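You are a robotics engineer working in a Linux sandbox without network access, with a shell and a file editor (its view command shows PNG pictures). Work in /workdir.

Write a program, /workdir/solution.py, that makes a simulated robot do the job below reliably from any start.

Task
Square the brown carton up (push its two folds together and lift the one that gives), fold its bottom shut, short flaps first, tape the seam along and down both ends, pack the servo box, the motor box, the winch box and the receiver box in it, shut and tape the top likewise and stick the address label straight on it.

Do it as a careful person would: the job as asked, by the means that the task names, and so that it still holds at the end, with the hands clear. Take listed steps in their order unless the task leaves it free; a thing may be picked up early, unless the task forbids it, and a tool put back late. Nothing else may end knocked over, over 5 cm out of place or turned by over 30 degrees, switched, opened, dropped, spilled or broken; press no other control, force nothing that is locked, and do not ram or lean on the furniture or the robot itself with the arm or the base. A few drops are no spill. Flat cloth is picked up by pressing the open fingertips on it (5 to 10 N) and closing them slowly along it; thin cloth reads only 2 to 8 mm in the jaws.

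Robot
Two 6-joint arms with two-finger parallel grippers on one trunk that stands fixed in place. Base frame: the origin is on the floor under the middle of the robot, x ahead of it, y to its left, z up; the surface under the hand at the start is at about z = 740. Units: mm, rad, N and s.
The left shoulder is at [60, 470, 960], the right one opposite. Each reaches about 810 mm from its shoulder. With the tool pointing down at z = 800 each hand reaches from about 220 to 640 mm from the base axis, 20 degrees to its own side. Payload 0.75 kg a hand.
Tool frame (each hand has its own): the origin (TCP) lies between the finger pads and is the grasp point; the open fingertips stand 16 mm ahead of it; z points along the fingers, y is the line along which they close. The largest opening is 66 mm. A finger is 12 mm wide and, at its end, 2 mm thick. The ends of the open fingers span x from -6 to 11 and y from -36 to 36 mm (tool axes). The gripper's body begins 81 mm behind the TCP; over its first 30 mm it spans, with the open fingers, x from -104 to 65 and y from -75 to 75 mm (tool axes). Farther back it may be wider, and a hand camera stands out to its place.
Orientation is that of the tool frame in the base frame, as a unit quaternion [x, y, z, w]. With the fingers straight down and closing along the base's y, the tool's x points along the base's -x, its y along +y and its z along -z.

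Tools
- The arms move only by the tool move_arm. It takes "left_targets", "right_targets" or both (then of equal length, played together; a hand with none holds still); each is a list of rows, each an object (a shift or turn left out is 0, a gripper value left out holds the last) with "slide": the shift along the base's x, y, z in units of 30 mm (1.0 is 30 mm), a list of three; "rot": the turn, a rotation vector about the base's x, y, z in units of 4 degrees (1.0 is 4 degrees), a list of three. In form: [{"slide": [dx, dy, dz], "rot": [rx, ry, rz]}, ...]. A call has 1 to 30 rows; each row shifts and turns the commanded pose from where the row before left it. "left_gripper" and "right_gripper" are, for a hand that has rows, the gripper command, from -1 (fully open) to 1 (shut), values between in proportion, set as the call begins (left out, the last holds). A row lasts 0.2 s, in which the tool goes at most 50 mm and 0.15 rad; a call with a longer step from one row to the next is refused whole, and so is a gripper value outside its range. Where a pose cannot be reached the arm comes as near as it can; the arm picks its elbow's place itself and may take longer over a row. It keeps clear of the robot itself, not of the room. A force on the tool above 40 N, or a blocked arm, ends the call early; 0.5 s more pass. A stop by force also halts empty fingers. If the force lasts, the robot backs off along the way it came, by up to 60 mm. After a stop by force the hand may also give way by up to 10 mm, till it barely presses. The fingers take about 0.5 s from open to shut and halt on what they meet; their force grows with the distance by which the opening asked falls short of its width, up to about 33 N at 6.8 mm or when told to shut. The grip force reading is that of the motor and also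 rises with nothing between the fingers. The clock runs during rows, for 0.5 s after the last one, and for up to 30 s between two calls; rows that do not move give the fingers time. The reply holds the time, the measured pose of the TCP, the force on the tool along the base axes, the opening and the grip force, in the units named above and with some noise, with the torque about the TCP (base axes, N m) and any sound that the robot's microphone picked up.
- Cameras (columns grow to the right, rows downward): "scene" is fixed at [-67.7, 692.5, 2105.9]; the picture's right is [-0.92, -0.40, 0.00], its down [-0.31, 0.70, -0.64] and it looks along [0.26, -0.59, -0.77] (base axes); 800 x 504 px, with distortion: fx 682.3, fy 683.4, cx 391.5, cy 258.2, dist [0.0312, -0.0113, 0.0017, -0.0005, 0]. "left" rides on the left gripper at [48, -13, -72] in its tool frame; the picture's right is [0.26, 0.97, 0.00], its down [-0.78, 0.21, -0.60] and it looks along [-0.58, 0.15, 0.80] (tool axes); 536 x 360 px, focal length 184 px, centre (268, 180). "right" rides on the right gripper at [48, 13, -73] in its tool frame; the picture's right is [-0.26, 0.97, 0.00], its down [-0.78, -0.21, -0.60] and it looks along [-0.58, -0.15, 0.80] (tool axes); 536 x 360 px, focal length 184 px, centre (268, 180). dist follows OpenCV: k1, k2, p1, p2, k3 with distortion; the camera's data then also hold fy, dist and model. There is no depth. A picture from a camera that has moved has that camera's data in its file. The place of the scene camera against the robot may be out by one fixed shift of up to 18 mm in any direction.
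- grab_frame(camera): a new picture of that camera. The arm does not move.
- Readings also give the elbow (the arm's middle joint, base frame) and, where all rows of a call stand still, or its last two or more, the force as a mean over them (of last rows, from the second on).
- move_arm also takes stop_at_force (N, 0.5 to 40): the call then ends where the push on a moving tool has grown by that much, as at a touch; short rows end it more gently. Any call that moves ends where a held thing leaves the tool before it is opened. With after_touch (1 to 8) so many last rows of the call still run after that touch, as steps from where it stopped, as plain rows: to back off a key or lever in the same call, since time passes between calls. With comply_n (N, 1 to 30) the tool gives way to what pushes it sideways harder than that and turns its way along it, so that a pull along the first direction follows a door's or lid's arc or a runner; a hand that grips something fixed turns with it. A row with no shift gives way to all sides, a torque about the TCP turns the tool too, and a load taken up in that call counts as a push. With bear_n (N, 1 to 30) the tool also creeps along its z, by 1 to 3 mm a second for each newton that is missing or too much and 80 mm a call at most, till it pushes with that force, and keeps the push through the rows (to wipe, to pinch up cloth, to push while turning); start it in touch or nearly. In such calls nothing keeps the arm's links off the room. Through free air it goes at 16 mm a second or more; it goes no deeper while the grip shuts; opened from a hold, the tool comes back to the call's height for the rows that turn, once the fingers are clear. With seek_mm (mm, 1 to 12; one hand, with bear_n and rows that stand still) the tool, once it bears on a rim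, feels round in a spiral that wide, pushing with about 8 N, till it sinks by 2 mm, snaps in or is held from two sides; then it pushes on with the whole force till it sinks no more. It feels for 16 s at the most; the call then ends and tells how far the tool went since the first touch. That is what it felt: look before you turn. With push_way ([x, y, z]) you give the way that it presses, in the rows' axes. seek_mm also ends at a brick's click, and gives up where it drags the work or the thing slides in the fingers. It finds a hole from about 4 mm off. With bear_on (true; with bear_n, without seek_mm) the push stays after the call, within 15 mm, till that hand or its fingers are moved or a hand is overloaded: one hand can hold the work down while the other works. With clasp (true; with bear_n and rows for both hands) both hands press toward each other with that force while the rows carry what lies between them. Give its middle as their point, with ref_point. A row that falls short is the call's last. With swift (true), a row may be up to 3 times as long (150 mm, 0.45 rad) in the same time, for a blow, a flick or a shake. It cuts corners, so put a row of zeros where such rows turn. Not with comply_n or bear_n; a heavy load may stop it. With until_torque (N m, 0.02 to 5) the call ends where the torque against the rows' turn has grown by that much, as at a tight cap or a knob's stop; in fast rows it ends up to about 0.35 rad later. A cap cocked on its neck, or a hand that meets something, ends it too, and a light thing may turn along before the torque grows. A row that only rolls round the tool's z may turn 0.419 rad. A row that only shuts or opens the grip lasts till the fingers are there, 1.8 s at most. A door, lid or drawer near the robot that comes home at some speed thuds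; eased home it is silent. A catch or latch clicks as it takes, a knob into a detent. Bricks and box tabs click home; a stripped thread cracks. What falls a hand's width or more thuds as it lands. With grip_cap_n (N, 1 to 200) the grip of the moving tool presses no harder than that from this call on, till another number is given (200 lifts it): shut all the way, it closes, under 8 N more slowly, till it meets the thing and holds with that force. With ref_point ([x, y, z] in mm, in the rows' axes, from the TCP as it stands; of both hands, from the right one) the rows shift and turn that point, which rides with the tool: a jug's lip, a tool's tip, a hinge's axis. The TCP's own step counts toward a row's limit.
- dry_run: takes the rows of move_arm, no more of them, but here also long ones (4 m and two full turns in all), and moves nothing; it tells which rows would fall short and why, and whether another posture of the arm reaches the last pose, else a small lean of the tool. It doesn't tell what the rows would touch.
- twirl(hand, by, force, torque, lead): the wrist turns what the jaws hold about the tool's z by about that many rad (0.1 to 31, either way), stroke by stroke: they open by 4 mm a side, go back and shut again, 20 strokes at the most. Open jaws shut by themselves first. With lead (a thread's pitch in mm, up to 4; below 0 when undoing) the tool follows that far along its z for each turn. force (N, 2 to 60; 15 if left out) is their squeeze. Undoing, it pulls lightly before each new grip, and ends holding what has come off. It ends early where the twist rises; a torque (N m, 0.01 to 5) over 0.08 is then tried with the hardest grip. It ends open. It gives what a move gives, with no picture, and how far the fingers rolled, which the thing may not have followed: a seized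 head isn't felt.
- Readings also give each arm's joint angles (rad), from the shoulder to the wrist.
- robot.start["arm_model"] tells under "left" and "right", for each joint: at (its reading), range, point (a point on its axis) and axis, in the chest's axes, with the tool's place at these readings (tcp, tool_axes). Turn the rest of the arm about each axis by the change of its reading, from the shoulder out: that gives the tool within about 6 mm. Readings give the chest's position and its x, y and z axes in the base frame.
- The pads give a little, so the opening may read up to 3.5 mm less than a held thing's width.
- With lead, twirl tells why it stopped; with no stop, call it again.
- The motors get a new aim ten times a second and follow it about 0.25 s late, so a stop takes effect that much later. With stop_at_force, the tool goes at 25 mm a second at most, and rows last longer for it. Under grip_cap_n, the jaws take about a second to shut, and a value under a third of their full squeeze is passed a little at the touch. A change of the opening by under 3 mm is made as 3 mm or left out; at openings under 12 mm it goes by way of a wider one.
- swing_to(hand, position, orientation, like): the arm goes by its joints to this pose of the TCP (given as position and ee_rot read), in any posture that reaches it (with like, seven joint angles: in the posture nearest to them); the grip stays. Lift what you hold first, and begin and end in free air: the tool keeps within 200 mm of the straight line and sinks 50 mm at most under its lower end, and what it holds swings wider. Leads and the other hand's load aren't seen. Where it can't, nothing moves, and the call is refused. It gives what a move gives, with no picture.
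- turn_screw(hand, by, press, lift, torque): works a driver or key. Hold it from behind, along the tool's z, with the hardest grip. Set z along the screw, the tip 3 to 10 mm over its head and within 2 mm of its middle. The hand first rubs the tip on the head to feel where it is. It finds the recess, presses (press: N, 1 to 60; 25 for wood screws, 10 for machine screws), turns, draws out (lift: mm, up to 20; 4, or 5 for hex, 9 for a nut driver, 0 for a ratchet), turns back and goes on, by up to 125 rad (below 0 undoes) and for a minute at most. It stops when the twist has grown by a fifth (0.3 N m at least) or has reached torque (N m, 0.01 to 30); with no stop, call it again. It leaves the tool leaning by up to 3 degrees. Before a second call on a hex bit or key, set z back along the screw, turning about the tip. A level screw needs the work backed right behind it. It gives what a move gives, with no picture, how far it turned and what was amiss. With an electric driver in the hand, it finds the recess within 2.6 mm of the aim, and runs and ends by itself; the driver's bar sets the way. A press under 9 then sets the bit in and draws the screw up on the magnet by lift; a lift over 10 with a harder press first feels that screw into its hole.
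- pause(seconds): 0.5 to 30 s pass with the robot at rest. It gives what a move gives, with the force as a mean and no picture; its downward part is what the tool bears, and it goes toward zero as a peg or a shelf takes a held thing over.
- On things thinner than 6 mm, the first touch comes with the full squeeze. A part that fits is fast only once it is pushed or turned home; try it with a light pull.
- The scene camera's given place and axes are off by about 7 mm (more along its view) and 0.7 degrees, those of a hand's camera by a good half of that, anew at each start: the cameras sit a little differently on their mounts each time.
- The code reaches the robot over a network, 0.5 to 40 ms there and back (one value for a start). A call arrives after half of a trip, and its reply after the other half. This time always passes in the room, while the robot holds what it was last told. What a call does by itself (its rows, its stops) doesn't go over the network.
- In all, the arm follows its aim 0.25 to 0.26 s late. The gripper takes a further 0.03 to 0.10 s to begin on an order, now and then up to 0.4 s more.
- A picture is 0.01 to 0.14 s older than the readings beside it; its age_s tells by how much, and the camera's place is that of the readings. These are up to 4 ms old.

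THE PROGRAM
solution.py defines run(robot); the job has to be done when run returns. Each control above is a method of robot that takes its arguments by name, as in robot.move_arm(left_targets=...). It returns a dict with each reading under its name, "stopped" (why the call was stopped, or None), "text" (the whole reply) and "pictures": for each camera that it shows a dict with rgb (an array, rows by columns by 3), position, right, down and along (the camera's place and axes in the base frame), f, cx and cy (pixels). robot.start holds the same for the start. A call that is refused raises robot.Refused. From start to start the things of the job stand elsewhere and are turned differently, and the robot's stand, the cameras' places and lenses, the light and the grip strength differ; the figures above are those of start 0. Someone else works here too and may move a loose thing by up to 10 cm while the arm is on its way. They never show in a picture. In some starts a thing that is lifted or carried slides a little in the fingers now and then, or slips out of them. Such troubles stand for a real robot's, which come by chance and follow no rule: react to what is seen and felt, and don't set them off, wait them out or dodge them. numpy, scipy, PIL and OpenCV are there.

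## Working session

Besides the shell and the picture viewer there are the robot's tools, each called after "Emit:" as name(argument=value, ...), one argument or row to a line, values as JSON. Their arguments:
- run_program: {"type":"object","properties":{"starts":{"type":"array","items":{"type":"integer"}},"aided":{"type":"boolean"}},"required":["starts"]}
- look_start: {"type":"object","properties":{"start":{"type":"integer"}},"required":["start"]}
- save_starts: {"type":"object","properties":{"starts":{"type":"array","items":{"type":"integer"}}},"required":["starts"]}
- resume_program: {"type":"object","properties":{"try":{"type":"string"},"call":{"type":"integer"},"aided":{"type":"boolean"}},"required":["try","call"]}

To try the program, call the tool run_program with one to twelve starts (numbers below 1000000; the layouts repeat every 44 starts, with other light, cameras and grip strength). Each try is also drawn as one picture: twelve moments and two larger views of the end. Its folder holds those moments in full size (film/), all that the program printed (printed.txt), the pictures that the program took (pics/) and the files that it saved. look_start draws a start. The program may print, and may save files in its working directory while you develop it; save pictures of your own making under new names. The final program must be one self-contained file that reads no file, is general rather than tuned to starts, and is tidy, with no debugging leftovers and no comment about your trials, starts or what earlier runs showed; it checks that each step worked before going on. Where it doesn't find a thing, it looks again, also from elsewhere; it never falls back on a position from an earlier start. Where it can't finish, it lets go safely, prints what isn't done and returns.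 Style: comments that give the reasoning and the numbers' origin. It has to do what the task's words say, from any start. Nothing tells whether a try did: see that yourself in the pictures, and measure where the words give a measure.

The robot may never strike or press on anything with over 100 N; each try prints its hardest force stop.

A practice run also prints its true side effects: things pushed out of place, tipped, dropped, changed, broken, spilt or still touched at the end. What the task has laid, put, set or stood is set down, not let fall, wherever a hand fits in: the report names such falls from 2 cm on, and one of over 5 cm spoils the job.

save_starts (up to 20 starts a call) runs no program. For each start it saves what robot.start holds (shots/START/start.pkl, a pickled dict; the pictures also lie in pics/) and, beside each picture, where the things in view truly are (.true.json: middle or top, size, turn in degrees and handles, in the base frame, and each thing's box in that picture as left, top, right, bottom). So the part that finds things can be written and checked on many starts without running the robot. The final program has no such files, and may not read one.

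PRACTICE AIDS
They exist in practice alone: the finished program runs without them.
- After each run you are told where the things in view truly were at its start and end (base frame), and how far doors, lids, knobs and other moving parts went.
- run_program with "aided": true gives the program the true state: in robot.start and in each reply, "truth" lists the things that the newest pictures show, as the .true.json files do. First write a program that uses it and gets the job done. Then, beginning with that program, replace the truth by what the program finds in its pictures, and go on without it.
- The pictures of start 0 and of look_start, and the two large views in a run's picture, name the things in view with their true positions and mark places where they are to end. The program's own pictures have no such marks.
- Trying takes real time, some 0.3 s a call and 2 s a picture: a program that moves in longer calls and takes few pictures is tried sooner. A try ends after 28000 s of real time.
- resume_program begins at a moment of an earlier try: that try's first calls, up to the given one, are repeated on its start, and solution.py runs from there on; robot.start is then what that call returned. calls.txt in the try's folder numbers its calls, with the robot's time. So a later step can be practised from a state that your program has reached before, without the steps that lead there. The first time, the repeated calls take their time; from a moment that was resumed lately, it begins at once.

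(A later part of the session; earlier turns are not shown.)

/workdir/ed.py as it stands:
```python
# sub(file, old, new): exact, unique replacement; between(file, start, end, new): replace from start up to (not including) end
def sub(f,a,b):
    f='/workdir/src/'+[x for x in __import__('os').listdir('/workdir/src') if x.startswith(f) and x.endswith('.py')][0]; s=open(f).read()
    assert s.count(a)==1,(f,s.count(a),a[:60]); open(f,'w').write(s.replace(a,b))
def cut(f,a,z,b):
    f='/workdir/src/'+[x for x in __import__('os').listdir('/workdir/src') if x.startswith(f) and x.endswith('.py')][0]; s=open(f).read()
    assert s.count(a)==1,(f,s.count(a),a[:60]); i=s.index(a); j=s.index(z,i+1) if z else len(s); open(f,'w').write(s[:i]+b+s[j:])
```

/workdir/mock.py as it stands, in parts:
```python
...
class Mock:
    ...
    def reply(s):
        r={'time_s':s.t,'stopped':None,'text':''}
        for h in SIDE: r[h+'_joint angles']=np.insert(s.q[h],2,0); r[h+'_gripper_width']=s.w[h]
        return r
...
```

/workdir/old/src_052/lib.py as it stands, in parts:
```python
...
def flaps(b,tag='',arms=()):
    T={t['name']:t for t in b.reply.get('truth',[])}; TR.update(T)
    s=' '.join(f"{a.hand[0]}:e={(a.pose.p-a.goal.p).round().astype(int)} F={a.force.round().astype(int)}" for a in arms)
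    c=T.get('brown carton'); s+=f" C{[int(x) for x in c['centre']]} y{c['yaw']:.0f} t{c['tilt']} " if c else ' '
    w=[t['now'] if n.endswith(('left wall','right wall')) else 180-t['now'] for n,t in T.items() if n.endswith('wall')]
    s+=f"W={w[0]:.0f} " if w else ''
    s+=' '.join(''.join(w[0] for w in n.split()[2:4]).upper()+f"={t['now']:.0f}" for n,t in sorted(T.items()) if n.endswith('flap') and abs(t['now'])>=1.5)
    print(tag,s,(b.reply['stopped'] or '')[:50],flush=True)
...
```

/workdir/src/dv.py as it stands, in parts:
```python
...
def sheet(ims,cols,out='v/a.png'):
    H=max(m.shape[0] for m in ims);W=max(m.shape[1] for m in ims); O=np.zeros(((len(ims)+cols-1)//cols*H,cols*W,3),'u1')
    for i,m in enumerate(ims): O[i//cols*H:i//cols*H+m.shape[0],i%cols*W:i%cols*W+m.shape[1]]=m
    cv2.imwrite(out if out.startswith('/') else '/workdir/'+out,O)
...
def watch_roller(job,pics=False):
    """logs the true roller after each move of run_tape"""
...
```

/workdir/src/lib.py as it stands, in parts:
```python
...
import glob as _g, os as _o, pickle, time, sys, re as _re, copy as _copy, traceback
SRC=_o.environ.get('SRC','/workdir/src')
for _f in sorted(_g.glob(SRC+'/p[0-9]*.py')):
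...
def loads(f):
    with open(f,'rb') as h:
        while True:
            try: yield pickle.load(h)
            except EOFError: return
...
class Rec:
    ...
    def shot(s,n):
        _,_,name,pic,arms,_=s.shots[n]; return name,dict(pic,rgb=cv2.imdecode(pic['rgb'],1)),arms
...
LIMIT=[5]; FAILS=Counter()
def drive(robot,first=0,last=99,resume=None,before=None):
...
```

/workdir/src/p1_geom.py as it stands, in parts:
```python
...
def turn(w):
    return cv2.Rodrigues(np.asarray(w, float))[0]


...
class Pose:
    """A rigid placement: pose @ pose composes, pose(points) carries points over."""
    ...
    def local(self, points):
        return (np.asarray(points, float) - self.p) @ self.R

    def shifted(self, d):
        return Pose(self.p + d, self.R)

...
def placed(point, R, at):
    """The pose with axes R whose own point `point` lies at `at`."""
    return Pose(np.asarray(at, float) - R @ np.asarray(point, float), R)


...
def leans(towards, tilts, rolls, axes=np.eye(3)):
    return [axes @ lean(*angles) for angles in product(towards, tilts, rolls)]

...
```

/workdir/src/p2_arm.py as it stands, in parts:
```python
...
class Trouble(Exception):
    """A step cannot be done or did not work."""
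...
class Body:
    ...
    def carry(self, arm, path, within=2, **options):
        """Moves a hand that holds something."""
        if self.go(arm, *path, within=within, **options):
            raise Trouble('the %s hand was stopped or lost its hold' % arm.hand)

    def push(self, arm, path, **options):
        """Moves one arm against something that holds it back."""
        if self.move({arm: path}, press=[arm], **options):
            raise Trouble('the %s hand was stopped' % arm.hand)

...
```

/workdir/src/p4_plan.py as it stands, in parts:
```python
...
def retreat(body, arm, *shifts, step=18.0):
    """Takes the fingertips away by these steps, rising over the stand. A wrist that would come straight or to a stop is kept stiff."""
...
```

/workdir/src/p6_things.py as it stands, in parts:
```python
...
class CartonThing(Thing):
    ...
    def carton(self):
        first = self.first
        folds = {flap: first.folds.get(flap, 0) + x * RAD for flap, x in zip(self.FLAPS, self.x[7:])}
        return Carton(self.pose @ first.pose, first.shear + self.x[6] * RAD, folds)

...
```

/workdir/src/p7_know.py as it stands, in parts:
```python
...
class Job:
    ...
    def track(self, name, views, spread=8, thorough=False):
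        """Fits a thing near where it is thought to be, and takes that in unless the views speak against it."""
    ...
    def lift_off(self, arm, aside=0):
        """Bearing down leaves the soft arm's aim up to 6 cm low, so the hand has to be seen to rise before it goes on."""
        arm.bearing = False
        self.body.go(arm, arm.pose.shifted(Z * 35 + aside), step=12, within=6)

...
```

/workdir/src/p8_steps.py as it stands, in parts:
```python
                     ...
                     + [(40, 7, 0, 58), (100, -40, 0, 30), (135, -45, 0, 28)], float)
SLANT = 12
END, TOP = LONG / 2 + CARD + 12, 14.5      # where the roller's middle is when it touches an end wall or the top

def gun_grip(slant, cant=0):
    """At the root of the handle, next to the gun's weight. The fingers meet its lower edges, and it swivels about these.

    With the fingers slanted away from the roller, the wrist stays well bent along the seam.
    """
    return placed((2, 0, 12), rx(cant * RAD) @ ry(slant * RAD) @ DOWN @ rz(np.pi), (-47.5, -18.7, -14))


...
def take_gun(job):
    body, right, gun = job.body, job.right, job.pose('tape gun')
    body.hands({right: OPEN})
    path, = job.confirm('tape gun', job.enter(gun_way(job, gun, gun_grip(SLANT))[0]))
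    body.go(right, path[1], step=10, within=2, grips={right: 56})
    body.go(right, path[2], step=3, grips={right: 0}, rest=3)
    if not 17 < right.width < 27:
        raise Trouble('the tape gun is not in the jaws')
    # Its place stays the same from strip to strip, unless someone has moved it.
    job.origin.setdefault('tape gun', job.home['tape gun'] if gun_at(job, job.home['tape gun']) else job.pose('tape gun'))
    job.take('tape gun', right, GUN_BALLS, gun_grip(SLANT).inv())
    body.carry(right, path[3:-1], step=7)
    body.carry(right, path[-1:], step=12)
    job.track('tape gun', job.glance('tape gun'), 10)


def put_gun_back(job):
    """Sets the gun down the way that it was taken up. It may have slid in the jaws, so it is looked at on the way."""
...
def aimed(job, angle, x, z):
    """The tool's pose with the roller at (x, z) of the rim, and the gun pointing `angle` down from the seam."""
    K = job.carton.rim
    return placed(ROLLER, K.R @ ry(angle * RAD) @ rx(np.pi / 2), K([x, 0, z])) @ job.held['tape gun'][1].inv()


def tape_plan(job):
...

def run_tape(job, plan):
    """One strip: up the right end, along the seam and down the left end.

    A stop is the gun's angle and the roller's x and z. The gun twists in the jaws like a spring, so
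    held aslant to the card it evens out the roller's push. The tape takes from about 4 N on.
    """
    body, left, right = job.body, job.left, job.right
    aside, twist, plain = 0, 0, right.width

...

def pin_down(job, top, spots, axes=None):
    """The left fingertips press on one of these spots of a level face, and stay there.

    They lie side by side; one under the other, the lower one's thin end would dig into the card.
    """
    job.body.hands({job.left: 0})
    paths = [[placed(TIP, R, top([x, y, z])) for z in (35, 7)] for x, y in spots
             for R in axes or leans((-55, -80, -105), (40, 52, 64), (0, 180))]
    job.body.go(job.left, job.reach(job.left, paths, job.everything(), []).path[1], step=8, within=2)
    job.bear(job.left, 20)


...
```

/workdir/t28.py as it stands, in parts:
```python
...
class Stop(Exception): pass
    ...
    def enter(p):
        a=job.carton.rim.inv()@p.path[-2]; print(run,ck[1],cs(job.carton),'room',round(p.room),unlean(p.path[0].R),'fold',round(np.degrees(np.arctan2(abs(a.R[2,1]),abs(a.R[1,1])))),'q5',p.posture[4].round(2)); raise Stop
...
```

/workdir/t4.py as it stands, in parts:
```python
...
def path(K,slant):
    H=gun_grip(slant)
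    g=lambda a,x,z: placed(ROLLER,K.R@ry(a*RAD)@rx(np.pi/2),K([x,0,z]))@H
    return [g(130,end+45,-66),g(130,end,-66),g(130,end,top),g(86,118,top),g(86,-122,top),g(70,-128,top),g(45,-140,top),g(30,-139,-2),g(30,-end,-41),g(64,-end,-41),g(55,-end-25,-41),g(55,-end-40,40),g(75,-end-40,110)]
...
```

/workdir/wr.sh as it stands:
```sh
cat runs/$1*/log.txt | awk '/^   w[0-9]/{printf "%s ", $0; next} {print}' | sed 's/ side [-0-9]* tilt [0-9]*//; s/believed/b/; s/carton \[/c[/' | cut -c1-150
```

```bash
cd /workdir && bash wr.sh 107
```

```text
223 t371 run_tape 
  228 track carton slr 187/76%/2.0 b[425,-150,876] y56 W90 fb75 lb88 bb85 rb86 | err[0,2,-1] y-0 W1 fb=90
  228 track gun slr 176/77%/2.2 [683,-322,936] y146 held[46,-18,-4][-1,5,0] | err[4,0,2] y-0
   w21.8 F [15,7,-10] line [580] 231 b [139,-1,-67] 131 true [136,-3,-70] 130 c[1,-1,1] -0
   w21.8 F [14,9,-11] line [580] 234 b [139,1,-66] 130 true [136,-2,-69] 130 c[1,-1,1] -0
   w22.6 F [16,8,-9] line [583] 237 b [130,-2,-66] 129 true [134,-6,-79] 125 c[1,-1,1] -0
   w24.7 F [15,7,-11] line [585] 240 b [109,1,-34] 128 true [136,-2,-67] 115 c[1,-1,1] -0
   >>241 heard: rip
   w27.8 F [16,7,-10] line [585] 243 b [92,2,9] 134 true [137,-4,-45] 113 c[1,-1,1] -0
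   >>244 heard: rip
   w31.7 F [19,8,-10] line [585] 246 b [81,-1,41] 139 true [135,-8,-32] 113 c[1,-1,1] -0
   >>247 heard: rip
   w32.2 F [-7,-6,-3] line [588] 249 b [83,-1,62] 143 true [136,-6,-15] 115 c[1,-1,1] -0
   w23.4 F [-12,-7,-4] line [588] 252 b [94,2,81] 149 true [92,3,52] 141 c[1,-1,1] -0
   w23.4 F [-12,-8,-3] line [588] 255 b [102,0,74] 147 true [102,0,45] 139 c[1,-1,1] -1
   w22.6 F [13,9,-6] line [588] 258 b [121,0,37] 123 true [124,1,14] 119 c[1,-1,1] -1
   w22.6 F [14,8,-7] line [588] 261 b [120,1,41] 123 true [122,1,20] 119 c[1,-1,1] -1
   w21.8 F [8,8,-3] line [588] 264 b [90,1,30] 90 true [90,2,15] 90 c[1,-1,1] -0
   >>265 heard: rip
   w21.8 F [2,3,5] line [588] 267 b [91,1,29] 90 true [88,1,14] 90 c[1,-1,1] -0
   w21.8 F [2,1,5] line [588] 270 b [91,1,28] 90 true [88,1,14] 90 c[1,-1,1] -0
   w21.8 F [2,-1,6] line [588] 273 b [92,1,28] 90 true [89,0,14] 90 c[1,-1,1] -0
   w21.8 F [-1,-2,6] line [588] 276 b [90,0,28] 91 true [83,0,13] 92 c[1,-1,1] -0
   w22.1 F [-1,-3,7] line [589] 279 b [91,2,27] 90 true [83,0,13] 92 c[1,-1,1] -0
   >>280 heard: rip
   w21.8 F [7,6,7] line [593] 282 b [72,-2,28] 84 true [68,-5,14] 85 c[1,-1,1] -0
   >>283 heard: rip
   w21.8 F [7,6,8] line [593] 285 b [29,1,27] 83 true [26,-3,13] 84 c[1,-1,1] -0
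   >>286 heard: rip
   w21.6 F [5,8,8] line [593] 288 b [-12,0,26] 84 true [-15,-4,14] 84 c[1,-1,1] -0
   >>296 heard: rip
   w21.6 F [4,7,8] line [600] 298 b [-59,2,27] 84 true [-61,-3,13] 84 c[1,0,1] -0
   >>299 heard: rip, rip
   w21.6 F [2,6,11] line [600] 301 b [-112,1,27] 84 true [-115,-3,14] 84 c[1,0,1] -0
   w21.8 F [0,1,-10] line [601] 304 b [-122,-8,24] 85 true [-126,-4,11] 86 c[1,0,1] -0
   w22.1 F [2,-10,-4] line [601] 307 b [-132,-4,14] 71 true [-135,0,0] 72 c[1,0,1] -1
   w22.1 F [-2,-4,-5] line [601] 310 b [-128,1,18] 69 true [-132,2,5] 71 c[1,0,1] -0
   w22.1 F [6,-9,-3] line [601] 313 b [-139,-1,14] 45 true [-137,2,1] 47 c[1,0,1] -1
   w22.1 F [2,-1,1] line [601] 316 b [-139,0,-3] 33 true [-135,1,-16] 35 c[1,0,1] -1
   >>317 heard: rip
   w30.2 F [-14,8,-10] line [605] 319 b [-94,2,27] 19 true [-134,2,-46] 44 c[1,0,1] -1
   w30.7 F [-10,1,2] line [608] 322 b [-82,0,21] 17 true [-135,8,-56] 42 c[13,4,1] -4
   w30.9 F [-12,0,3] line [608] 325 b [-81,1,3] 17 true [-136,7,-75] 43 c[13,4,1] -4
   w30.9 F [-13,8,-7] line [611] 328 b [-72,2,-1] 27 true [-141,7,-70] 52 c[17,5,1] -4
   w30.9 F [-15,7,-3] line [611] 331 b [-71,0,-4] 34 true [-150,6,-67] 60 c[18,5,1] -4
   w30.7 F [-12,7,-4] line [611] 334 b [-72,0,-10] 41 true [-159,4,-64] 67 c[18,5,1] -4
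   w30.7 F [-13,7,-1] line [611] 337 b [-73,1,-13] 47 true [-165,4,-60] 73 c[17,5,1] -4
   w29.4 F [0,-8,2] line [613] 340 b [-77,-4,-15] 46 true [-160,2,-60] 69 c[17,5,1] -4
   w27.0 F [5,-10,-1] line [613] 343 b [-96,-5,-15] 38 true [-153,10,-64] 56 c[17,5,1] -4
   w27.0 F [1,0,-9] line [613] 346 b [-102,-1,-11] 37 true [-162,13,-61] 56 c[17,5,1] -4
   w26.8 F [1,2,-13] line [613] 349 b [-126,1,54] 42 true [-184,15,10] 59 c[17,5,1] -4
   w26.8 F [-1,2,-12] line [613] 352 b [-123,-1,60] 41 true [-183,13,14] 60 c[17,5,1] -4
   >>353 heard: snap
   w23.4 F [-3,2,-10] line [614] 355 b [-176,2,110] 75 true [-215,14,89] 82 c[17,5,1] -4
   w23.4 F [-6,12,-2] line [614] 358 b [-178,1,116] 76 true [-217,12,94] 83 c[17,5,1] -4
   w23.4 F [-1,2,-2] line [614] 361 b [-176,0,112] 75 true [-215,11,89] 82 c[17,5,1] -4
   w23.4 F [3,-9,-7] line [614] 364 b [-176,-1,111] 75 true [-217,11,90] 83 c[17,5,1] -4
369 t477 put_gun_back
  371 track gun sr 131/48%/3.3! [289,-57,1188] y-34 held[46,-18,-4][-1,5,0] | err[0,-4,24] y-12
     right room 0 (73, 60, -83) slack 156 q5 -1.5
  379 track gun slr 230/36%/4.6! [523,-561,949] y-25 held[46,-18,-4][-1,5,0] | err[-26,-25,24] y-33
     right room 0 (73, 60, -83) slack 156 q5 -1.5
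387 t507 check_tape
  390 track carton l 115/83%/1.9 b[439,-153,876] y59 W89 fb90 lb90 bb90 rb90 | err[-4,3,-1] y-1 W1 
  392 track carton l 97/98%/1.7 b[441,-153,876] y60 W89 fb90 lb90 bb90 rb90 | err[-2,2,-1] y0 W0 
  395 track carton r 100/99%/1.8 b[441,-155,876] y61 W89 fb90 lb90 bb90 rb90 | err[-2,0,-1] y1 W0 
  397 track carton r 157/86%/1.6 b[443,-157,876] y60 W88 fb90 lb90 bb90 rb90 | err[0,-2,-1] y-0 W-0 
  399 track carton l 95/98%/2.0 b[442,-155,876] y60 W89 fb90 lb90 bb90 rb90 | err[-1,0,-1] y0 W0 
sealed {'bottom'}
DONE 4 min cpu 8
```

```bash
cd /workdir && cat > t30.py <<'E'
import sys,glob; sys.path.insert(0,'src'); from lib import *
for d in sorted(sum((glob.glob(f'runs/{p}*') for p in sys.argv[1:]),[])):
    out=[]
    try:
      for r in loads(d+'/rec.pkl'):
        if r[0]=='call' and any(x[0]=='run_tape' for x in r[5]): out.append((r[3]['right_gripper_force'],r[3]['right_gripper_width']))
    except Exception as e: continue
    if out: o=np.array(out); print(d[5:],'F %.1f +-%.1f'%(np.median(o[:,0]),o[:,0].std()),'w max',o[:,1].max(),'F at wide',o[o[:,1].argmax(),0])
E
python t30.py 09 10
```

```text
093_start5 F 33.0 +-0.3 w max 22.4 F at wide 33.0
096_start11 F 33.0 +-0.3 w max 23.1 F at wide 32.5
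096_start17 F 33.0 +-0.3 w max 30.4 F at wide 33.2
097_start0 F 32.9 +-0.3 w max 22.6 F at wide 33.0
097_start11 F 33.0 +-0.3 w max 23.5 F at wide 32.9
097_start14 F 32.9 +-1.1 w max 22.9 F at wide 32.7
097_start3 F 33.0 +-0.3 w max 22.4 F at wide 33.1
100_start14 F 33.0 +-0.3 w max 23.9 F at wide 33.0
100_start17 F 33.0 +-0.3 w max 24.2 F at wide 32.7
103_start16 F 29.9 +-1.5 w max 23.2 F at wide 33.0
103_start19 F 32.6 +-0.8 w max 24.1 F at wide 33.2
103_start2 F 32.7 +-0.6 w max 24.2 F at wide 33.0
103_start6 F 33.0 +-0.3 w max 24.1 F at wide 33.0
104_start1 F 29.6 +-1.6 w max 23.7 F at wide 33.2
104_start4 F 30.0 +-1.6 w max 23.7 F at wide 33.3
104_start5 F 33.0 +-0.3 w max 23.4 F at wide 32.6
104_start7 F 22.0 +-0.3 w max 44.5 F at wide 22.5
106_start7 F 22.0 +-0.3 w max 28.6 F at wide 22.2
107_start7 F 22.0 +-0.3 w max 32.2 F at wide 21.7
```

```bash
cd /workdir && python - <<'E'
from ed import *
cut('p8','def run_tape(job, plan):','def pin_down(','''def twist_of(pried):
    """By how many degrees the gun is twisted in the jaws, when its handle has pried them so much further open."""
    return np.interp(pried, (0, 0.8, 2.9, 6.5), (0, 4.5, 12, 22))


def run_tape(job, plan):
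    """One strip: up the right end, along the seam and down the left end. A stop is the gun's angle and the roller's x and z."""
    body, left, right = job.body, job.left, job.right
    plain, aside, deeper = right.width, 0, 0

    def roll(stop, twist=0, depth=0, **options):
        """Gives what was heard. The push takes the soft arm off the seam by some 10 mm, which is made up for."""
        nonlocal aside
        K, pose = job.carton.rim, aimed(job, *stop)
        pose = Pose(pose.p + K.R @ vec(depth, -aside, 0), turn(-twist * RAD * K.R[:, 1]) @ pose.R)
        body.push(right, [pose] * options.pop('rows', 1), **options)
        aside = np.clip(aside + K.local(job.pose('tape gun')(ROLLER))[1], -16, 16)
        return body.reply.get('heard', '')

    def on_top(x, rows=1):
        """The tape takes from about 4 N on."""
        if twist_of(right.width - plain) > 8:
            raise Trouble('the roller has jammed')
        roll((86, x, TOP), rows=rows, step=7, bear_n=5.5, push_way=[0, 0, -1])

    def on_end(side, angle, z, twist=TWIST):
        """Sideways the joints' friction hides the push. But held aslant, the gun twists in the jaws like a spring, which sets it.

        A degree of twist is 2 mm at the roller.
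        """
        nonlocal deeper
        heard = roll((angle, side * END, z), -side * twist, -side * deeper, step=3)
        deeper = np.clip(deeper + 1.5 * (twist - twist_of(right.width - plain)), -8, 16)
        return heard

    def free(*stops):
        nonlocal aside, deeper
        right.lag, aside, deeper = np.zeros(6), 0, 3
        for stop in stops:
            body.carry(right, [aimed(job, *stop)], step=5, within=3)

    job.enter(plan)
    views = [job.see(camera) for camera in ('scene', 'left', 'right')]
    job.track('carton', views, 4)
    job.track('tape gun', views, 8)
    free((128, END + 3, -66))
    job.unchecked = True
    for z in (-70, -70, -40, -8):
        on_end(1, 126, z)
    # The roller has to be well over the edge before it is pressed down, or it drops behind it and jams.
    free((126, END + 6, -2), (116, END + 3, TOP + 10), (86, END - 31, TOP + 7))
    # The push builds up slowly, so the roller first stands.
    on_top(END - 31, 8)
    for x in (65, 20, -20):
        on_top(x)

    # The tape now holds the flaps. The left hand makes way, and holds the carton beside the seam.
    job.lift_off(left)
    pin_down(job, job.carton.rim, ((-70, 62), (-50, 62)), leans((-60, -75, -90), (45, 55, 65), (0, 180), job.carton.rim.R))
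    for x in (-70, 14 - END):
        on_top(x)
    # The push has left the arm's aim some 18 mm inside the card, which is taken back first.
    body.carry(right, [right.pose.shifted(Z * 18)], within=None, step=7)
    free((70, 8 - END, TOP + 6), (45, -END - 4, TOP), (35, -END - 3, -6))
    # The roller stands till tape is heard to come off the roll.
    for twist in TWIST + vec(0, 0, 3, 6):
        if 'rip' in on_end(-1, 36, -10, twist):
            break
    for z in (-30, -48):
        on_end(-1, 36, z, twist)
    # Tipped forward, the gun brings its blade on to the tape.
    for angle in (48, 54, 60, 66):
        if 'snap' in on_end(-1, angle, -50):
            break
    free((58, -END - 30, -46), (58, -END - 40, 30))
    body.carry(right, [aimed(job, 75, -END - 40, 110)], step=15)
    job.lift_off(left)
    retreat(body, left, Z * 35)


''')
sub('p8','''SLANT = 12
''','''SLANT, TWIST = 12, 8.0
''')
E
```

```text
(no output)
```

Emit:
resume_program(
  try="104_start7",
  call=223,
  aided=true,
)

```text
start 7: the program ran to its end; ended at 499 s after 156 calls; force stops 0; side effects: none; picture: runs/108_start7/film.png
truly, at the start (base frame, mm): brown carton middle [442.0, -161.0, 742.0], turned -93.0 degrees; servo box middle [386.0, 157.0, 765.0], turned -91.0 degrees; brown carton inside top [397.0, -158.0, 828.0], turned -93.0 degrees; motor box middle [383.0, 57.0, 769.0], turned -91.0 degrees; winch box middle [479.0, 154.0, 767.0], turned -91.0 degrees; receiver box middle [477.0, 55.0, 761.0], turned -91.0 degrees; address label middle [630.0, 86.0, 815.0], turned -91.0 degrees; brown carton front bottom flap middle [348.0, -155.0, 742.0], turned to 0.0 degrees (shut 90.0, open 0.0); brown carton back bottom flap middle [338.0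, -325.0, 752.0], turned to 0.0 degrees (shut 90.0, open 0.0); brown carton left bottom flap middle [354.0, -121.0, 749.0], turned to 0.0 degrees (shut 90.0, open 0.0); brown carton back wall middle [431.0, -331.0, 752.0], turned to 178.0 degrees (shut 90.0, open 0.0); brown carton left wall middle [444.0, -126.0, 749.0], turned to 2.0 degrees (shut 90.0, open 0.0); goods board middle [431.0, 106.0, 744.0], turned -91.0 degrees; brown carton front top flap middle [535.0, -167.0, 742.0], turned to 0.0 degrees (shut 90.0, open 0.0); brown carton left top flap middle [534.0, -131.0, 749.0], turned to 0.0 degrees (shut 90.0, open 0.0); brown carton back top flap middle [525.0, -336.0, 752.0], turned to 0.0 degrees (shut 90.0, open 0.0)
truly, at the end (base frame, mm): brown carton middle [379.0, -223.0, 876.0], turned -34.0 degrees; servo box middle [386.0, 157.0, 765.0], turned -91.0 degrees; brown carton inside top [427.0, -151.0, 921.0], turned -34.0 degrees; motor box middle [383.0, 57.0, 769.0], turned -91.0 degrees; winch box middle [480.0, 155.0, 767.0], turned -91.0 degrees; receiver box middle [479.0, 63.0, 761.0], turned -91.0 degrees; address label middle [630.0, 86.0, 815.0], turned -91.0 degrees; brown carton back bottom flap middle [455.0, -117.0, 927.0], turned to 90.3 degrees (shut 90.0, open 0.0); brown carton left bottom flap middle [363.0, -109.0, 923.0], turned to 90.0 degrees (shut 90.0, open 0.0); brown carton front bottom flap middle [403.0, -187.0, 927.0], turned to 89.9 degrees (shut 90.0, open 0.0); brown carton back wall middle [479.0, -81.0, 876.0], turned to 91.5 degrees (shut 90.0, open 0.0); red tape gun middle [601.0, -487.0, 769.0], turned -60.0 degrees; brown carton left wall middle [328.0, -84.0, 876.0], turned to 88.5 degrees (shut 90.0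, open 0.0); brown carton right bottom flap middle [495.0, -195.0, 923.0], turned to 90.0 degrees (shut 90.0, open 0.0); brown carton right wall middle [530.0, -220.0, 876.0], turned to 88.5 degrees (shut 90.0, open 0.0); brown carton back top flap middle [479.0, -80.0, 783.0], turned to -0.7 degrees (shut 90.0, open 0.0)
truly, parts that move: brown carton front bottom flap turns from 90 (shut) to 0 (open) degrees: 0 at the start, 0 to 90.3 on the way, 89.9 at the end; brown carton back bottom flap turns from 90 (shut) to 0 (open) degrees: 0 at the start, 0 to 90.3 on the way, 90.3 at the end; brown carton left bottom flap turns from 90 (shut) to 0 (open) degrees: 0 at the start, 0 to 90 on the way, 90 at the end; brown carton back wall turns from 90 (shut) to 0 (open) degrees: 178 at the start, 91.3 to 178 on the way, 91.5 at the end; brown carton left wall turns from 90 (shut) to 0 (open) degrees: 2 at the start, 2 to 88.7 on the way, 88.5 at the end; brown carton front top flap turns from 90 (shut) to 0 (open) degrees: 0 at the start, 0 to 2 on the way, 2 at the end; brown carton left top flap turns from 90 (shut) to 0 (open) degrees: 0 at the start, 0 to 0 on the way, 0 at the end; brown carton back top flap turns from 90 (shut) to 0 (open) degrees: 0 at the start, -0.7 to 0 on the way, -0.7 at the end
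FAILED Trouble('the right hand was stopped or lost its hold')
```

```bash
cd /workdir && bash wr.sh 108
```

```text
223 t371 run_tape 
  229 track carton slr 198/80%/1.7 b[425,-149,876] y56 W88 fb78 lb88 bb88 rb86 | err[0,2,-1] y-0 W-1 fb=90
  229 track gun slr 177/77%/2.1 [682,-322,937] y145 held[46,-18,-4][-1,5,0] | err[3,0,3] y-1
   w21.8 F [14,8,-11] line [587] 232 b [140,-5,-82] 129 true [136,-3,-89] 128 c[2,-2,1] 0
   w21.8 F [8,4,-11] line [587] 235 b [140,0,-68] 128 true [136,1,-76] 127 c[2,-2,1] 0
   w23.9 F [15,7,-11] line [590] 238 b [123,-2,-52] 133 true [135,-1,-81] 124 c[2,-2,1] -0
   w23.7 F [-7,-7,0] line [590] 241 b [122,0,-49] 133 true [136,1,-77] 124 c[2,-2,1] -0
   w23.7 F [2,-2,-12] line [590] 244 b [123,0,-23] 133 true [136,1,-52] 124 c[2,-2,1] -0
   w23.9 F [2,0,-11] line [590] 247 b [122,1,8] 133 true [136,3,-20] 124 c[2,-2,1] -0
   w22.9 F [-6,-3,-6] line [592] 250 b [138,2,7] 127 true [143,4,-13] 122 c[2,-2,1] -0
   w22.6 F [4,6,-2] line [592] 253 b [144,0,3] 125 true [147,2,-15] 121 c[2,-2,1] -0
   w22.6 F [2,2,0] line [592] 256 b [144,0,1] 125 true [148,2,-17] 121 c[2,-2,1] -0
   w22.6 F [3,0,0] line [592] 259 b [141,-1,-1] 126 true [144,1,-18] 122 c[2,-1,1] -0
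   w21.8 F [12,8,-7] line [592] 262 b [139,-1,21] 117 true [135,2,11] 116 c[2,-1,1] 0
   w21.8 F [1,1,-10] line [592] 265 b [137,1,24] 116 true [135,3,12] 115 c[2,-1,1] 0
   w21.8 F [10,8,-4] line [592] 268 b [102,0,26] 87 true [102,3,15] 86 c[2,-1,1] 0
   >>269 heard: rip
   w21.8 F [9,8,-2] line [592] 271 b [103,1,24] 86 true [102,3,14] 86 c[2,-1,1] 0
   w21.8 F [0,0,7] line [594] 274 b [106,4,23] 86 true [100,0,14] 87 c[2,-1,1] -0
   >>275 heard: rip
   w21.8 F [7,6,7] line [596] 277 b [69,2,24] 84 true [66,-4,14] 85 c[2,-1,1] 0
   >>278 heard: rip
   w21.8 F [7,6,8] line [596] 280 b [24,0,23] 84 true [20,-6,14] 85 c[2,-1,1] 0
   >>281 heard: rip
   w21.8 F [5,7,8] line [596] 283 b [-17,1,22] 85 true [-20,-8,14] 85 c[2,-1,1] 0
   >>291 heard: rip
   >>292 heard: rip
   w21.8 F [5,7,10] line [602] 294 b [-65,2,22] 85 true [-70,-9,14] 85 c[2,-1,1] 0
   >>295 heard: rip
   w22.1 F [0,0,1] line [602] 297 b [-125,-6,11] 86 true [-134,-12,2] 88 c[2,-1,1] -0
   w22.1 F [1,1,-13] line [604] 300 b [-126,-6,11] 86 true [-136,-10,3] 88 c[2,-1,1] -0
   w22.1 F [3,-10,-6] line [605] 303 b [-128,2,28] 70 true [-134,0,19] 72 c[2,-1,1] -0
   w22.1 F [1,1,2] line [605] 306 b [-129,1,23] 70 true [-137,0,13] 72 c[2,-1,1] -0
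   w21.8 F [6,-9,-4] line [605] 309 b [-142,0,14] 45 true [-145,0,3] 47 c[2,-1,1] -0
   w21.8 F [2,1,1] line [605] 312 b [-138,-2,-6] 35 true [-139,-2,-16] 37 c[2,-1,1] -0
   w23.7 F [-8,9,-11] line [608] 315 b [-122,-1,3] 29 true [-136,0,-24] 37 c[2,-1,1] -0
   w23.9 F [-2,0,-12] line [608] 318 b [-120,-1,4] 29 true [-135,2,-23] 38 c[2,-1,1] -0
   w24.2 F [1,-3,-9] line [608] 321 b [-117,1,14] 26 true [-137,3,-20] 38 c[2,-1,1] -0
   w25.2 F [-9,9,-11] line [608] 324 b [-112,1,18] 23 true [-136,1,-23] 37 c[2,-1,1] -0
   w25.5 F [-5,2,2] line [611] 327 b [-110,-1,2] 23 true [-136,-1,-43] 38 c[2,-1,1] -0
   w25.7 F [-2,3,3] line [611] 330 b [-108,0,-15] 23 true [-136,1,-61] 38 c[2,-1,1] -0
   w25.7 F [-6,9,-12] line [614] 333 b [-110,0,-38] 39 true [-149,1,-74] 55 c[2,-1,1] -0
   w25.7 F [-2,2,-14] line [614] 336 b [-118,-1,-39] 45 true [-159,3,-72] 60 c[2,-1,1] -0
   w25.7 F [-6,10,-10] line [614] 339 b [-118,0,-41] 51 true [-164,3,-70] 66 c[2,-1,1] -0
   w25.7 F [-6,11,-6] line [614] 342 b [-122,2,-40] 58 true [-171,3,-64] 73 c[2,-1,1] -0
   w25.0 F [5,-8,-1] line [616] 345 b [-157,-4,-45] 58 true [-197,0,-68] 70 c[2,-1,1] -0
   >>346 heard: snap
   w25.0 F [4,-10,-2] line [616] 348 b [-165,-2,-47] 58 true [-203,2,-69] 70 c[2,-1,1] -0
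   w25.0 F [0,1,-13] line [616] 351 b [-179,2,28] 58 true [-218,5,5] 71 c[2,-1,1] -0
   w25.0 F [-7,11,-6] line [616] 354 b [-179,1,31] 58 true [-218,2,9] 71 c[2,-1,1] -0
   w23.4 F [-1,2,-9] line [617] 357 b [-179,1,111] 75 true [-200,5,98] 82 c[2,-1,1] -0
   w23.1 F [-3,12,-1] line [617] 360 b [-178,2,114] 76 true [-201,4,100] 82 c[2,-1,1] -0
   w23.1 F [0,12,-2] line [617] 363 b [-174,0,110] 75 true [-196,3,97] 81 c[2,-1,1] -0
367 t482 put_gun_back
  369 track gun sr 142/68%/2.6! [288,-58,1172] y-38 held[58,-12,-5][-1,6,6] | err[-1,-2,2] y-4
     right room 0 (74, 59, -88) slack 154 q5 -1.5
  377 track gun slr 203/76%/2.5 [537,-556,949] y-15 held[59,-17,3][-1,-3,2] | err[0,2,1] y-1
     right room 0 (64, 58, -89) slack 182 q5 -1.4
   >>379 stopped in row 10 (right hand): the held thing left the tool; the commanded pose is now the mea L[-8,8,-4] R[-2,2,1]
  !!379 put_gun_back: Trouble('the right hand was stopped or lost its hold') line [515]

FAILED Trouble('the right hand was stopped or lost its hold') 4 min cpu 7
```

```bash
cd /workdir; grep -n -i -B1 -A12 "gun" src/p6_things.py | head -70; cat > t31.py <<'E'
import sys; sys.path.insert(0,'src'); from lib import *
R=Rec('104/7'); ims=[]
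for n in (214,215,222,223):
    if n in R.shots:
        name,pic,_=R.shot(n); im=pic['rgb'][:,:,::-1].copy()
        if name!='scene': ims.append(cv2.resize(im,None,fx=1.5,fy=1.5))
sheet(ims,2)
E
python t31.py
```

```text
28-                         Solid(Pose((38, 0, 0), ry(13 * RAD))(list(product((0, 76), (-38, 38), (0, 0.5)))), 'white')]
29:# The tape gun lying on its side: origin in its middle, x toward the roller, z up.
30:SHAPES['tape gun'] = [drum((38.5, 8.2), 55, -24, 23.6, 'orange'), drum((38.5, 8.2), 36.5, -24.5, 24.1, 'red'),
31-                      cuboid((-154, -28.8, -14), (-22, -8.6, 14), 'red')]
32-ON_TABLE = vec(1, 1, 0, 0, 0, 0.5)      # a spread for what can only slide and turn
33-
34-
35-class HeldThing(Thing):
36-    """Between the jaws a thing can slide along them and swivel, but hardly move across."""
37-
38-    def __init__(self, solids, tool, guess, spread):
39-        super().__init__(solids, guess, spread * vec(1, 0.15, 1, 0.2, 1.5, 0.3))
40-        self.tool = tool
41-
42-    @property
--
188-    add('feeder', vec(board[0] + 185, board[1] - 20, TABLE + 75), patch(80, 120, 10), range(-30, 31, 10))
189:    add('tape gun', vec(500, -550, TABLE + 29), patch(220, 200, 14), range(-50, 61, 10))
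190-    matches = fit(views + near, things + fingers, things + fingers, (5, 3, 2, 1.2))
191-    if matches[0].part < 0.8:
192-        raise Trouble('the flat carton does not show clearly enough to set the cameras by')
193-    for unknown in (*eyes.joints.values(), *eyes.errors.values()):
194-        unknown.spread[:] = 0
195-    eyes.slack = 2
196-    return dict(zip(names, things)), dict(zip(names, matches))
```

View /workdir/v/a.png

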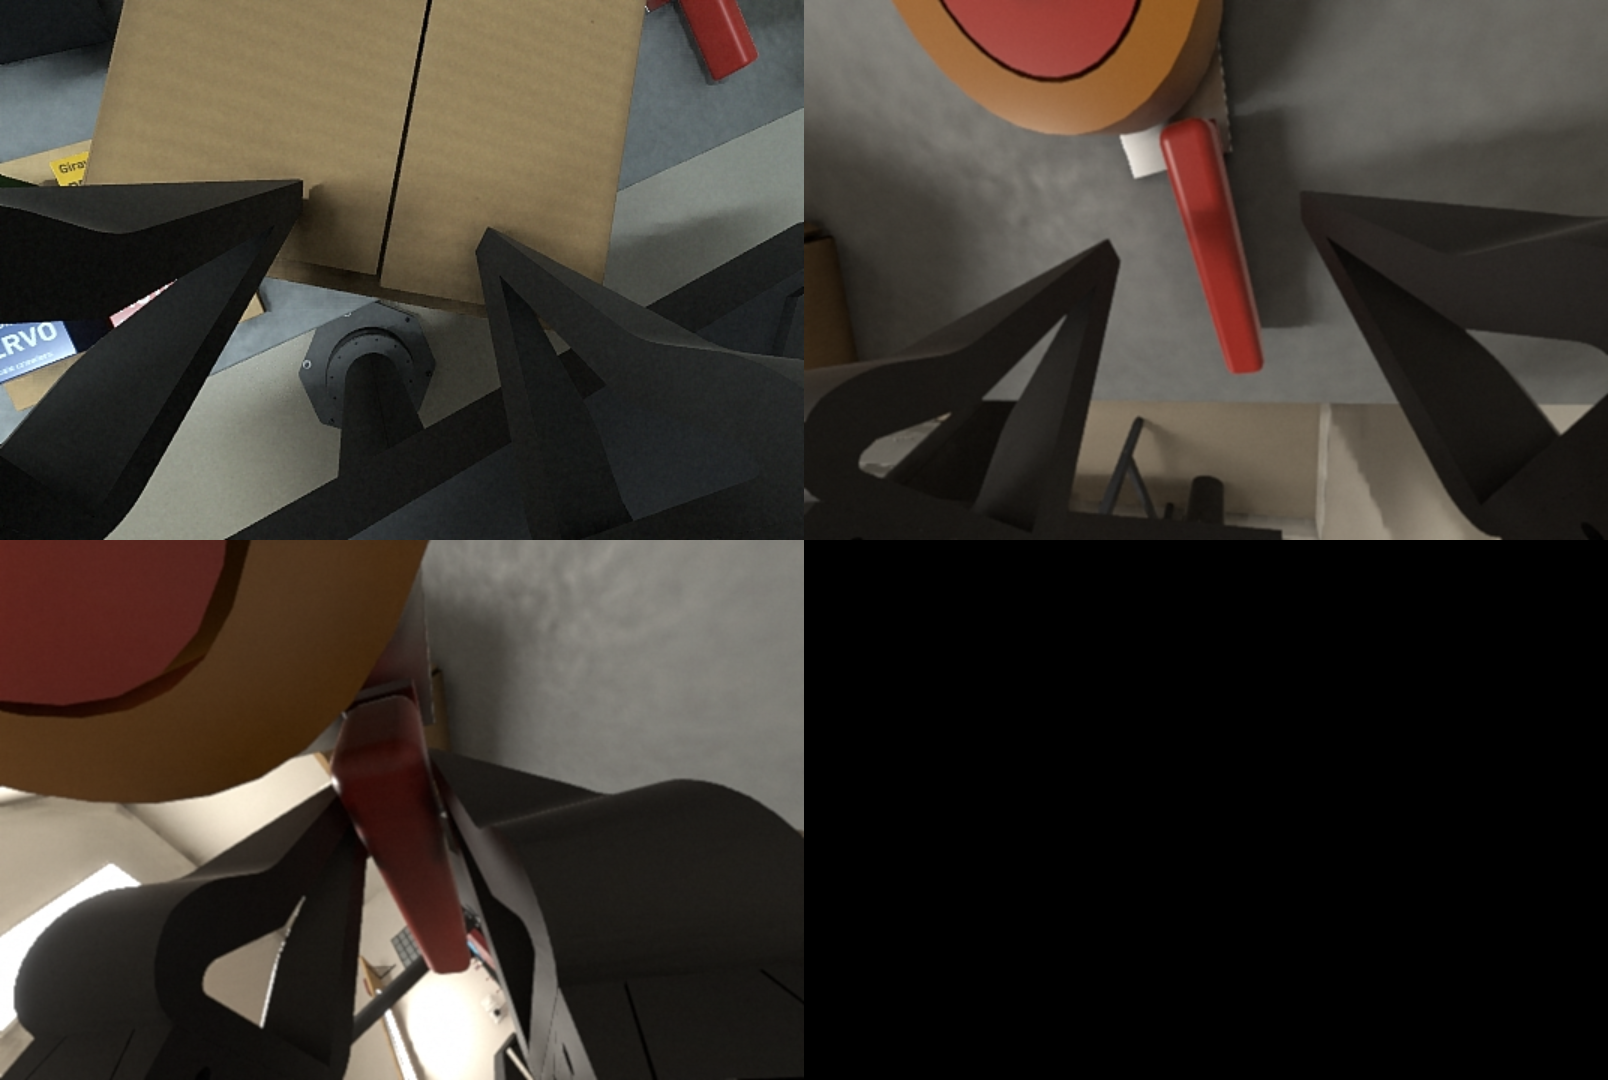

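```bash
cd /workdir && python - <<'E'
from ed import *
sub('p8','placed((2, 0, 12), rx(cant','placed((2, 0, 6), rx(cant')
sub('p8','body.go(right, path[1], step=10, within=2, grips={right: 56})','body.go(right, path[1], step=8, within=2, grips={right: 46})')
E
cat > solution.py <<'F'
import sys; sys.path.insert(0,'/workdir/src')
from lib import *
import lib
def run(robot):
    def before(job):
        watch_roller(job); lib.take_gun(job); lib.run_tape(job,tape_plan(job)); lib.put_gun_back(job)
    LIMIT[0]=1; drive(robot,0,0,resume=('104/7',209),before=before)
F
```

```text
(no output)
```

Emit:
resume_program(
  try="104_start7",
  call=209,
  aided=true,
)

```text
start 7: the program ran to its end; ended at 532 s after 188 calls; force stops 0; side effects: none; picture: runs/109_start7/film.png
truly, at the start (base frame, mm): brown carton middle [442.0, -161.0, 742.0], turned -93.0 degrees; servo box middle [386.0, 157.0, 765.0], turned -91.0 degrees; brown carton inside top [397.0, -158.0, 828.0], turned -93.0 degrees; motor box middle [383.0, 57.0, 769.0], turned -91.0 degrees; winch box middle [479.0, 154.0, 767.0], turned -91.0 degrees; receiver box middle [477.0, 55.0, 761.0], turned -91.0 degrees; address label middle [630.0, 86.0, 815.0], turned -91.0 degrees; brown carton front bottom flap middle [348.0, -155.0, 742.0], turned to 0.0 degrees (shut 90.0, open 0.0); brown carton back bottom flap middle [338.0, -325.0, 752.0], turned to 0.0 degrees (shut 90.0, open 0.0); brown carton left bottom flap middle [354.0, -121.0, 749.0], turned to 0.0 degrees (shut 90.0, open 0.0); brown carton back wall middle [431.0, -331.0, 752.0], turned to 178.0 degrees (shut 90.0, open 0.0); brown carton left wall middle [444.0, -126.0, 749.0], turned to 2.0 degrees (shut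 90.0, open 0.0); goods board middle [431.0, 106.0, 744.0], turned -91.0 degrees; brown carton front top flap middle [535.0, -167.0, 742.0], turned to 0.0 degrees (shut 90.0, open 0.0); brown carton left top flap middle [534.0, -131.0, 749.0], turned to 0.0 degrees (shut 90.0, open 0.0); brown carton back top flap middle [525.0, -336.0, 752.0], turned to 0.0 degrees (shut 90.0, open 0.0)
truly, at the end (base frame, mm): brown carton middle [386.0, -229.0, 876.0], turned -33.0 degrees; servo box middle [386.0, 157.0, 765.0], turned -91.0 degrees; brown carton inside top [434.0, -156.0, 921.0], turned -33.0 degrees; motor box middle [383.0, 57.0, 769.0], turned -91.0 degrees; winch box middle [480.0, 155.0, 767.0], turned -91.0 degrees; receiver box middle [479.0, 63.0, 761.0], turned -91.0 degrees; address label middle [630.0, 86.0, 815.0], turned -91.0 degrees; brown carton front bottom flap middle [405.0, -200.0, 953.0], turned to 53.0 degrees (shut 90.0, open 0.0); red tape gun middle [543.0, -557.0, 769.0], turned 7.0 degrees; brown carton right bottom flap middle [496.0, -199.0, 924.0], turned to 88.9 degrees (shut 90.0, open 0.0); brown carton front top flap middle [387.0, -228.0, 783.0], turned to 1.2 degrees (shut 90.0, open 0.0); brown carton right wall middle [533.0, -221.0, 876.0], turned to 91.9 degrees (shut 90.0, open 0.0); brown carton left bottom flap middle [367.0, -110.0, 924.0], turned to 88.9 degrees (shut 90.0, open 0.0); brown carton back bottom flap middle [458.0, -109.0, 953.0], turned to 53.0 degrees (shut 90.0, open 0.0); brown carton right top flap middle [533.0, -222.0, 787.0], turned to -0.0 degrees (shut 90.0, open 0.0)
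truly, parts that move: brown carton front bottom flap turns from 90 (shut) to 0 (open) degrees: 0 at the start, -0.8 to 90.3 on the way, 53 at the end; brown carton back bottom flap turns from 90 (shut) to 0 (open) degrees: 0 at the start, -16 to 90.3 on the way, 53 at the end; brown carton left bottom flap turns from 90 (shut) to 0 (open) degrees: 0 at the start, -40.5 to 99 on the way, 88.9 at the end; brown carton back wall turns from 90 (shut) to 0 (open) degrees: 178 at the start, 45 to 178 on the way, 88.1 at the end; brown carton left wall turns from 90 (shut) to 0 (open) degrees: 2 at the start, 2 to 135 on the way, 91.9 at the end; brown carton front top flap turns from 90 (shut) to 0 (open) degrees: 0 at the start, -2.5 to 7.1 on the way, 1.2 at the end; brown carton left top flap turns from 90 (shut) to 0 (open) degrees: 0 at the start, 0 to 0 on the way, 0 at the end; brown carton back top flap turns from 90 (shut) to 0 (open) degrees: 0 at the start, -0.9 to 4 on the way, -0.9 at the end
DONE
```

```bash
cd /workdir && bash wr.sh 109 | sed 's/ F \[[-0-9,]*\]//; s/line //' | cut -c1-120
```

```text
209 t346 take_gun
     right room 0 (25, 13, -161) slack 134 q5 -0.7
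  215 track gun slr 238/94%/1.3 [525,-550,769] y7 | err[0,2,0] y-0
  222 track gun sr 178/60%/2.8! [524,-568,949] y-25 held[46,-19,-18][0,12,0] | err[-9,-21,16] y-26
222 t369 run_tape 
  227 track carton slr 185/79%/2.0 b[425,-150,876] y56 W89 fb83 lb88 bb86 rb86 | err[0,2,-1] y-0 W0 
  227 track gun slr 209/72%/2.6! [693,-303,935] y109 held[53,-18,4][0,-15,1] | err[-2,-3,0] y3
   w21.8 [587] 230 b [137,-4,-81] 130 true [136,1,-85] 129 c[2,-1,1] -0
   w21.8 [587] 233 b [138,0,-66] 128 true [136,4,-67] 128 c[1,-1,1] -0
   w22.9 [590] 236 b [122,0,-51] 133 true [137,5,-75] 124 c[1,-1,1] -0
   w23.1 [590] 239 b [119,-1,-49] 133 true [135,3,-76] 124 c[1,-1,1] -0
   w23.4 [590] 242 b [117,1,-24] 132 true [134,6,-52] 122 c[1,-1,1] -0
   w23.4 [590] 245 b [114,1,9] 132 true [135,5,-20] 121 c[1,-1,1] -0
   w22.9 [592] 248 b [129,2,18] 127 true [144,11,-3] 119 c[1,-1,1] -0
   w22.6 [592] 251 b [144,0,2] 125 true [160,8,-20] 117 c[1,-1,1] -0
   w22.6 [592] 254 b [143,-1,-3] 126 true [158,6,-25] 118 c[1,-1,1] -0
   w22.6 [592] 257 b [139,-1,20] 117 true [154,8,2] 110 c[2,-1,1] -0
   w22.6 [592] 260 b [139,1,25] 116 true [155,8,8] 109 c[2,-1,1] -0
   w21.6 [592] 263 b [101,2,24] 87 true [104,9,17] 85 c[2,-1,1] -0
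   w21.6 [592] 266 b [105,1,21] 86 true [109,9,15] 84 c[2,-1,1] -0
   w21.6 [594] 269 b [107,3,21] 86 true [108,7,15] 84 c[2,-1,1] -0
   w21.6 [596] 272 b [68,0,20] 85 true [69,2,14] 84 c[2,-1,1] -0
   w21.6 [596] 275 b [23,0,19] 84 true [23,3,14] 84 c[2,-1,1] -0
   w21.6 [596] 278 b [-17,0,20] 85 true [-17,2,14] 84 c[2,-1,1] -0
   w21.6 [602] 292 b [-65,0,19] 84 true [-62,1,14] 83 c[1,4,1] -0
   w22.9 [602] 295 b [-116,0,17] 84 true [-89,-1,14] 75 c[1,4,1] -0
   w21.6 [604] 298 b [-117,-3,19] 83 true [-112,-1,14] 81 c[1,4,1] -0
   w21.6 [605] 301 b [-116,-3,20] 83 true [-111,-1,15] 81 c[1,4,1] -0
   w21.6 [605] 304 b [-117,-3,21] 82 true [-114,-1,16] 81 c[1,4,1] -0
   w21.6 [605] 307 b [-118,-3,21] 82 true [-115,0,15] 80 c[1,4,1] -0
   w21.6 [605] 310 b [-118,-5,20] 81 true [-113,-1,15] 79 c[1,4,1] -0
   w21.6 [605] 313 b [-118,-5,21] 81 true [-115,-1,16] 79 c[1,4,1] -0
   w21.6 [605] 316 b [-141,-1,23] 45 true [-141,1,18] 45 c[1,4,1] -0
   w21.6 [605] 319 b [-142,0,15] 45 true [-142,5,10] 45 c[1,4,1] -0
   w21.6 [605] 322 b [-139,-2,-8] 35 true [-138,4,-13] 35 c[1,4,1] -0
   w22.6 [608] 325 b [-121,2,8] 29 true [-134,3,-14] 36 c[1,4,1] -0
   w23.4 [608] 328 b [-115,0,8] 29 true [-136,-3,-23] 38 c[1,4,1] -0
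   w24.7 [608] 331 b [-108,0,14] 27 true [-135,-3,-23] 39 c[1,4,1] -0
   w26.0 [608] 334 b [-104,0,20] 24 true [-134,-3,-24] 39 c[1,4,1] -0
   w26.3 [611] 337 b [-102,0,6] 23 true [-134,-3,-42] 39 c[1,4,1] -0
   w26.3 [611] 340 b [-103,0,-11] 23 true [-135,-3,-60] 38 c[1,4,1] -0
   w25.5 [614] 343 b [-114,1,-32] 39 true [-156,0,-67] 54 c[4,1,1] 0
   w25.5 [614] 346 b [-119,-1,-36] 46 true [-167,2,-65] 60 c[5,0,1] -0
   w25.5 [614] 349 b [-125,1,-38] 51 true [-176,3,-64] 66 c[6,0,1] -0
   w25.5 [614] 352 b [-130,2,-41] 59 true [-183,4,-62] 72 c[7,-1,1] -0
   w22.4 [616] 355 b [-153,-3,-42] 57 true [-178,0,-60] 64 c[7,-1,1] -0
   w22.4 [616] 358 b [-163,0,-45] 58 true [-189,4,-62] 64 c[7,-1,1] -0
   w22.4 [616] 361 b [-177,1,28] 58 true [-202,5,12] 64 c[7,-1,1] -0
   w22.4 [616] 364 b [-176,1,32] 58 true [-203,4,15] 64 c[7,-1,1] -0
   w21.1 [617] 367 b [-175,2,111] 75 true [-190,6,100] 77 c[7,-1,1] -0
   w21.1 [617] 370 b [-177,0,111] 75 true [-194,4,101] 78 c[7,-1,1] -0
374 t484 put_gun_back
  376 track gun sr 113/84%/3.1 [289,-59,1177] y-26 held[64,-14,5][3,-16,4] | err[-1,-5,0] y-19
     right room 0 (48, 56, -100) slack 197 q5 -1.1
  383 track gun slr 147/68%/3.1! [541,-561,936] y-7 held[58,-13,25][1,-39,5] | err[-1,-1,2] y-5
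     right room 0 (23, 63, -113) slack 204 q5 -0.8
DONE 4 min cpu 9
```

```bash
cd /workdir && python - <<'E'
from ed import *
sub('p8','placed((2, 0, 6), rx(cant','placed((2, 0, 12), rx(cant')
sub('p8','body.go(right, path[1], step=8, within=2, grips={right: 46})','body.go(right, path[1], step=10, within=2, grips={right: 56})')
E
cat > t31.py <<'E'
import sys; sys.path.insert(0,'src'); from lib import *
ims=[]
for a in sys.argv[1:]:
    run,ns=a.split(':'); R=Rec(run)
    for n in map(int,ns.split(',')):
        name,pic,_=R.shot(n); im=pic['rgb'][:,:,::-1].copy(); cv2.putText(im,f'{run} {n} {name}',(4,14),0,.5,(0,255,255)); ims.append(im)
sheet(ims,3)
E
python t31.py 107:392,395,399 104/7:401,404,410
```

```text
(no output)
```

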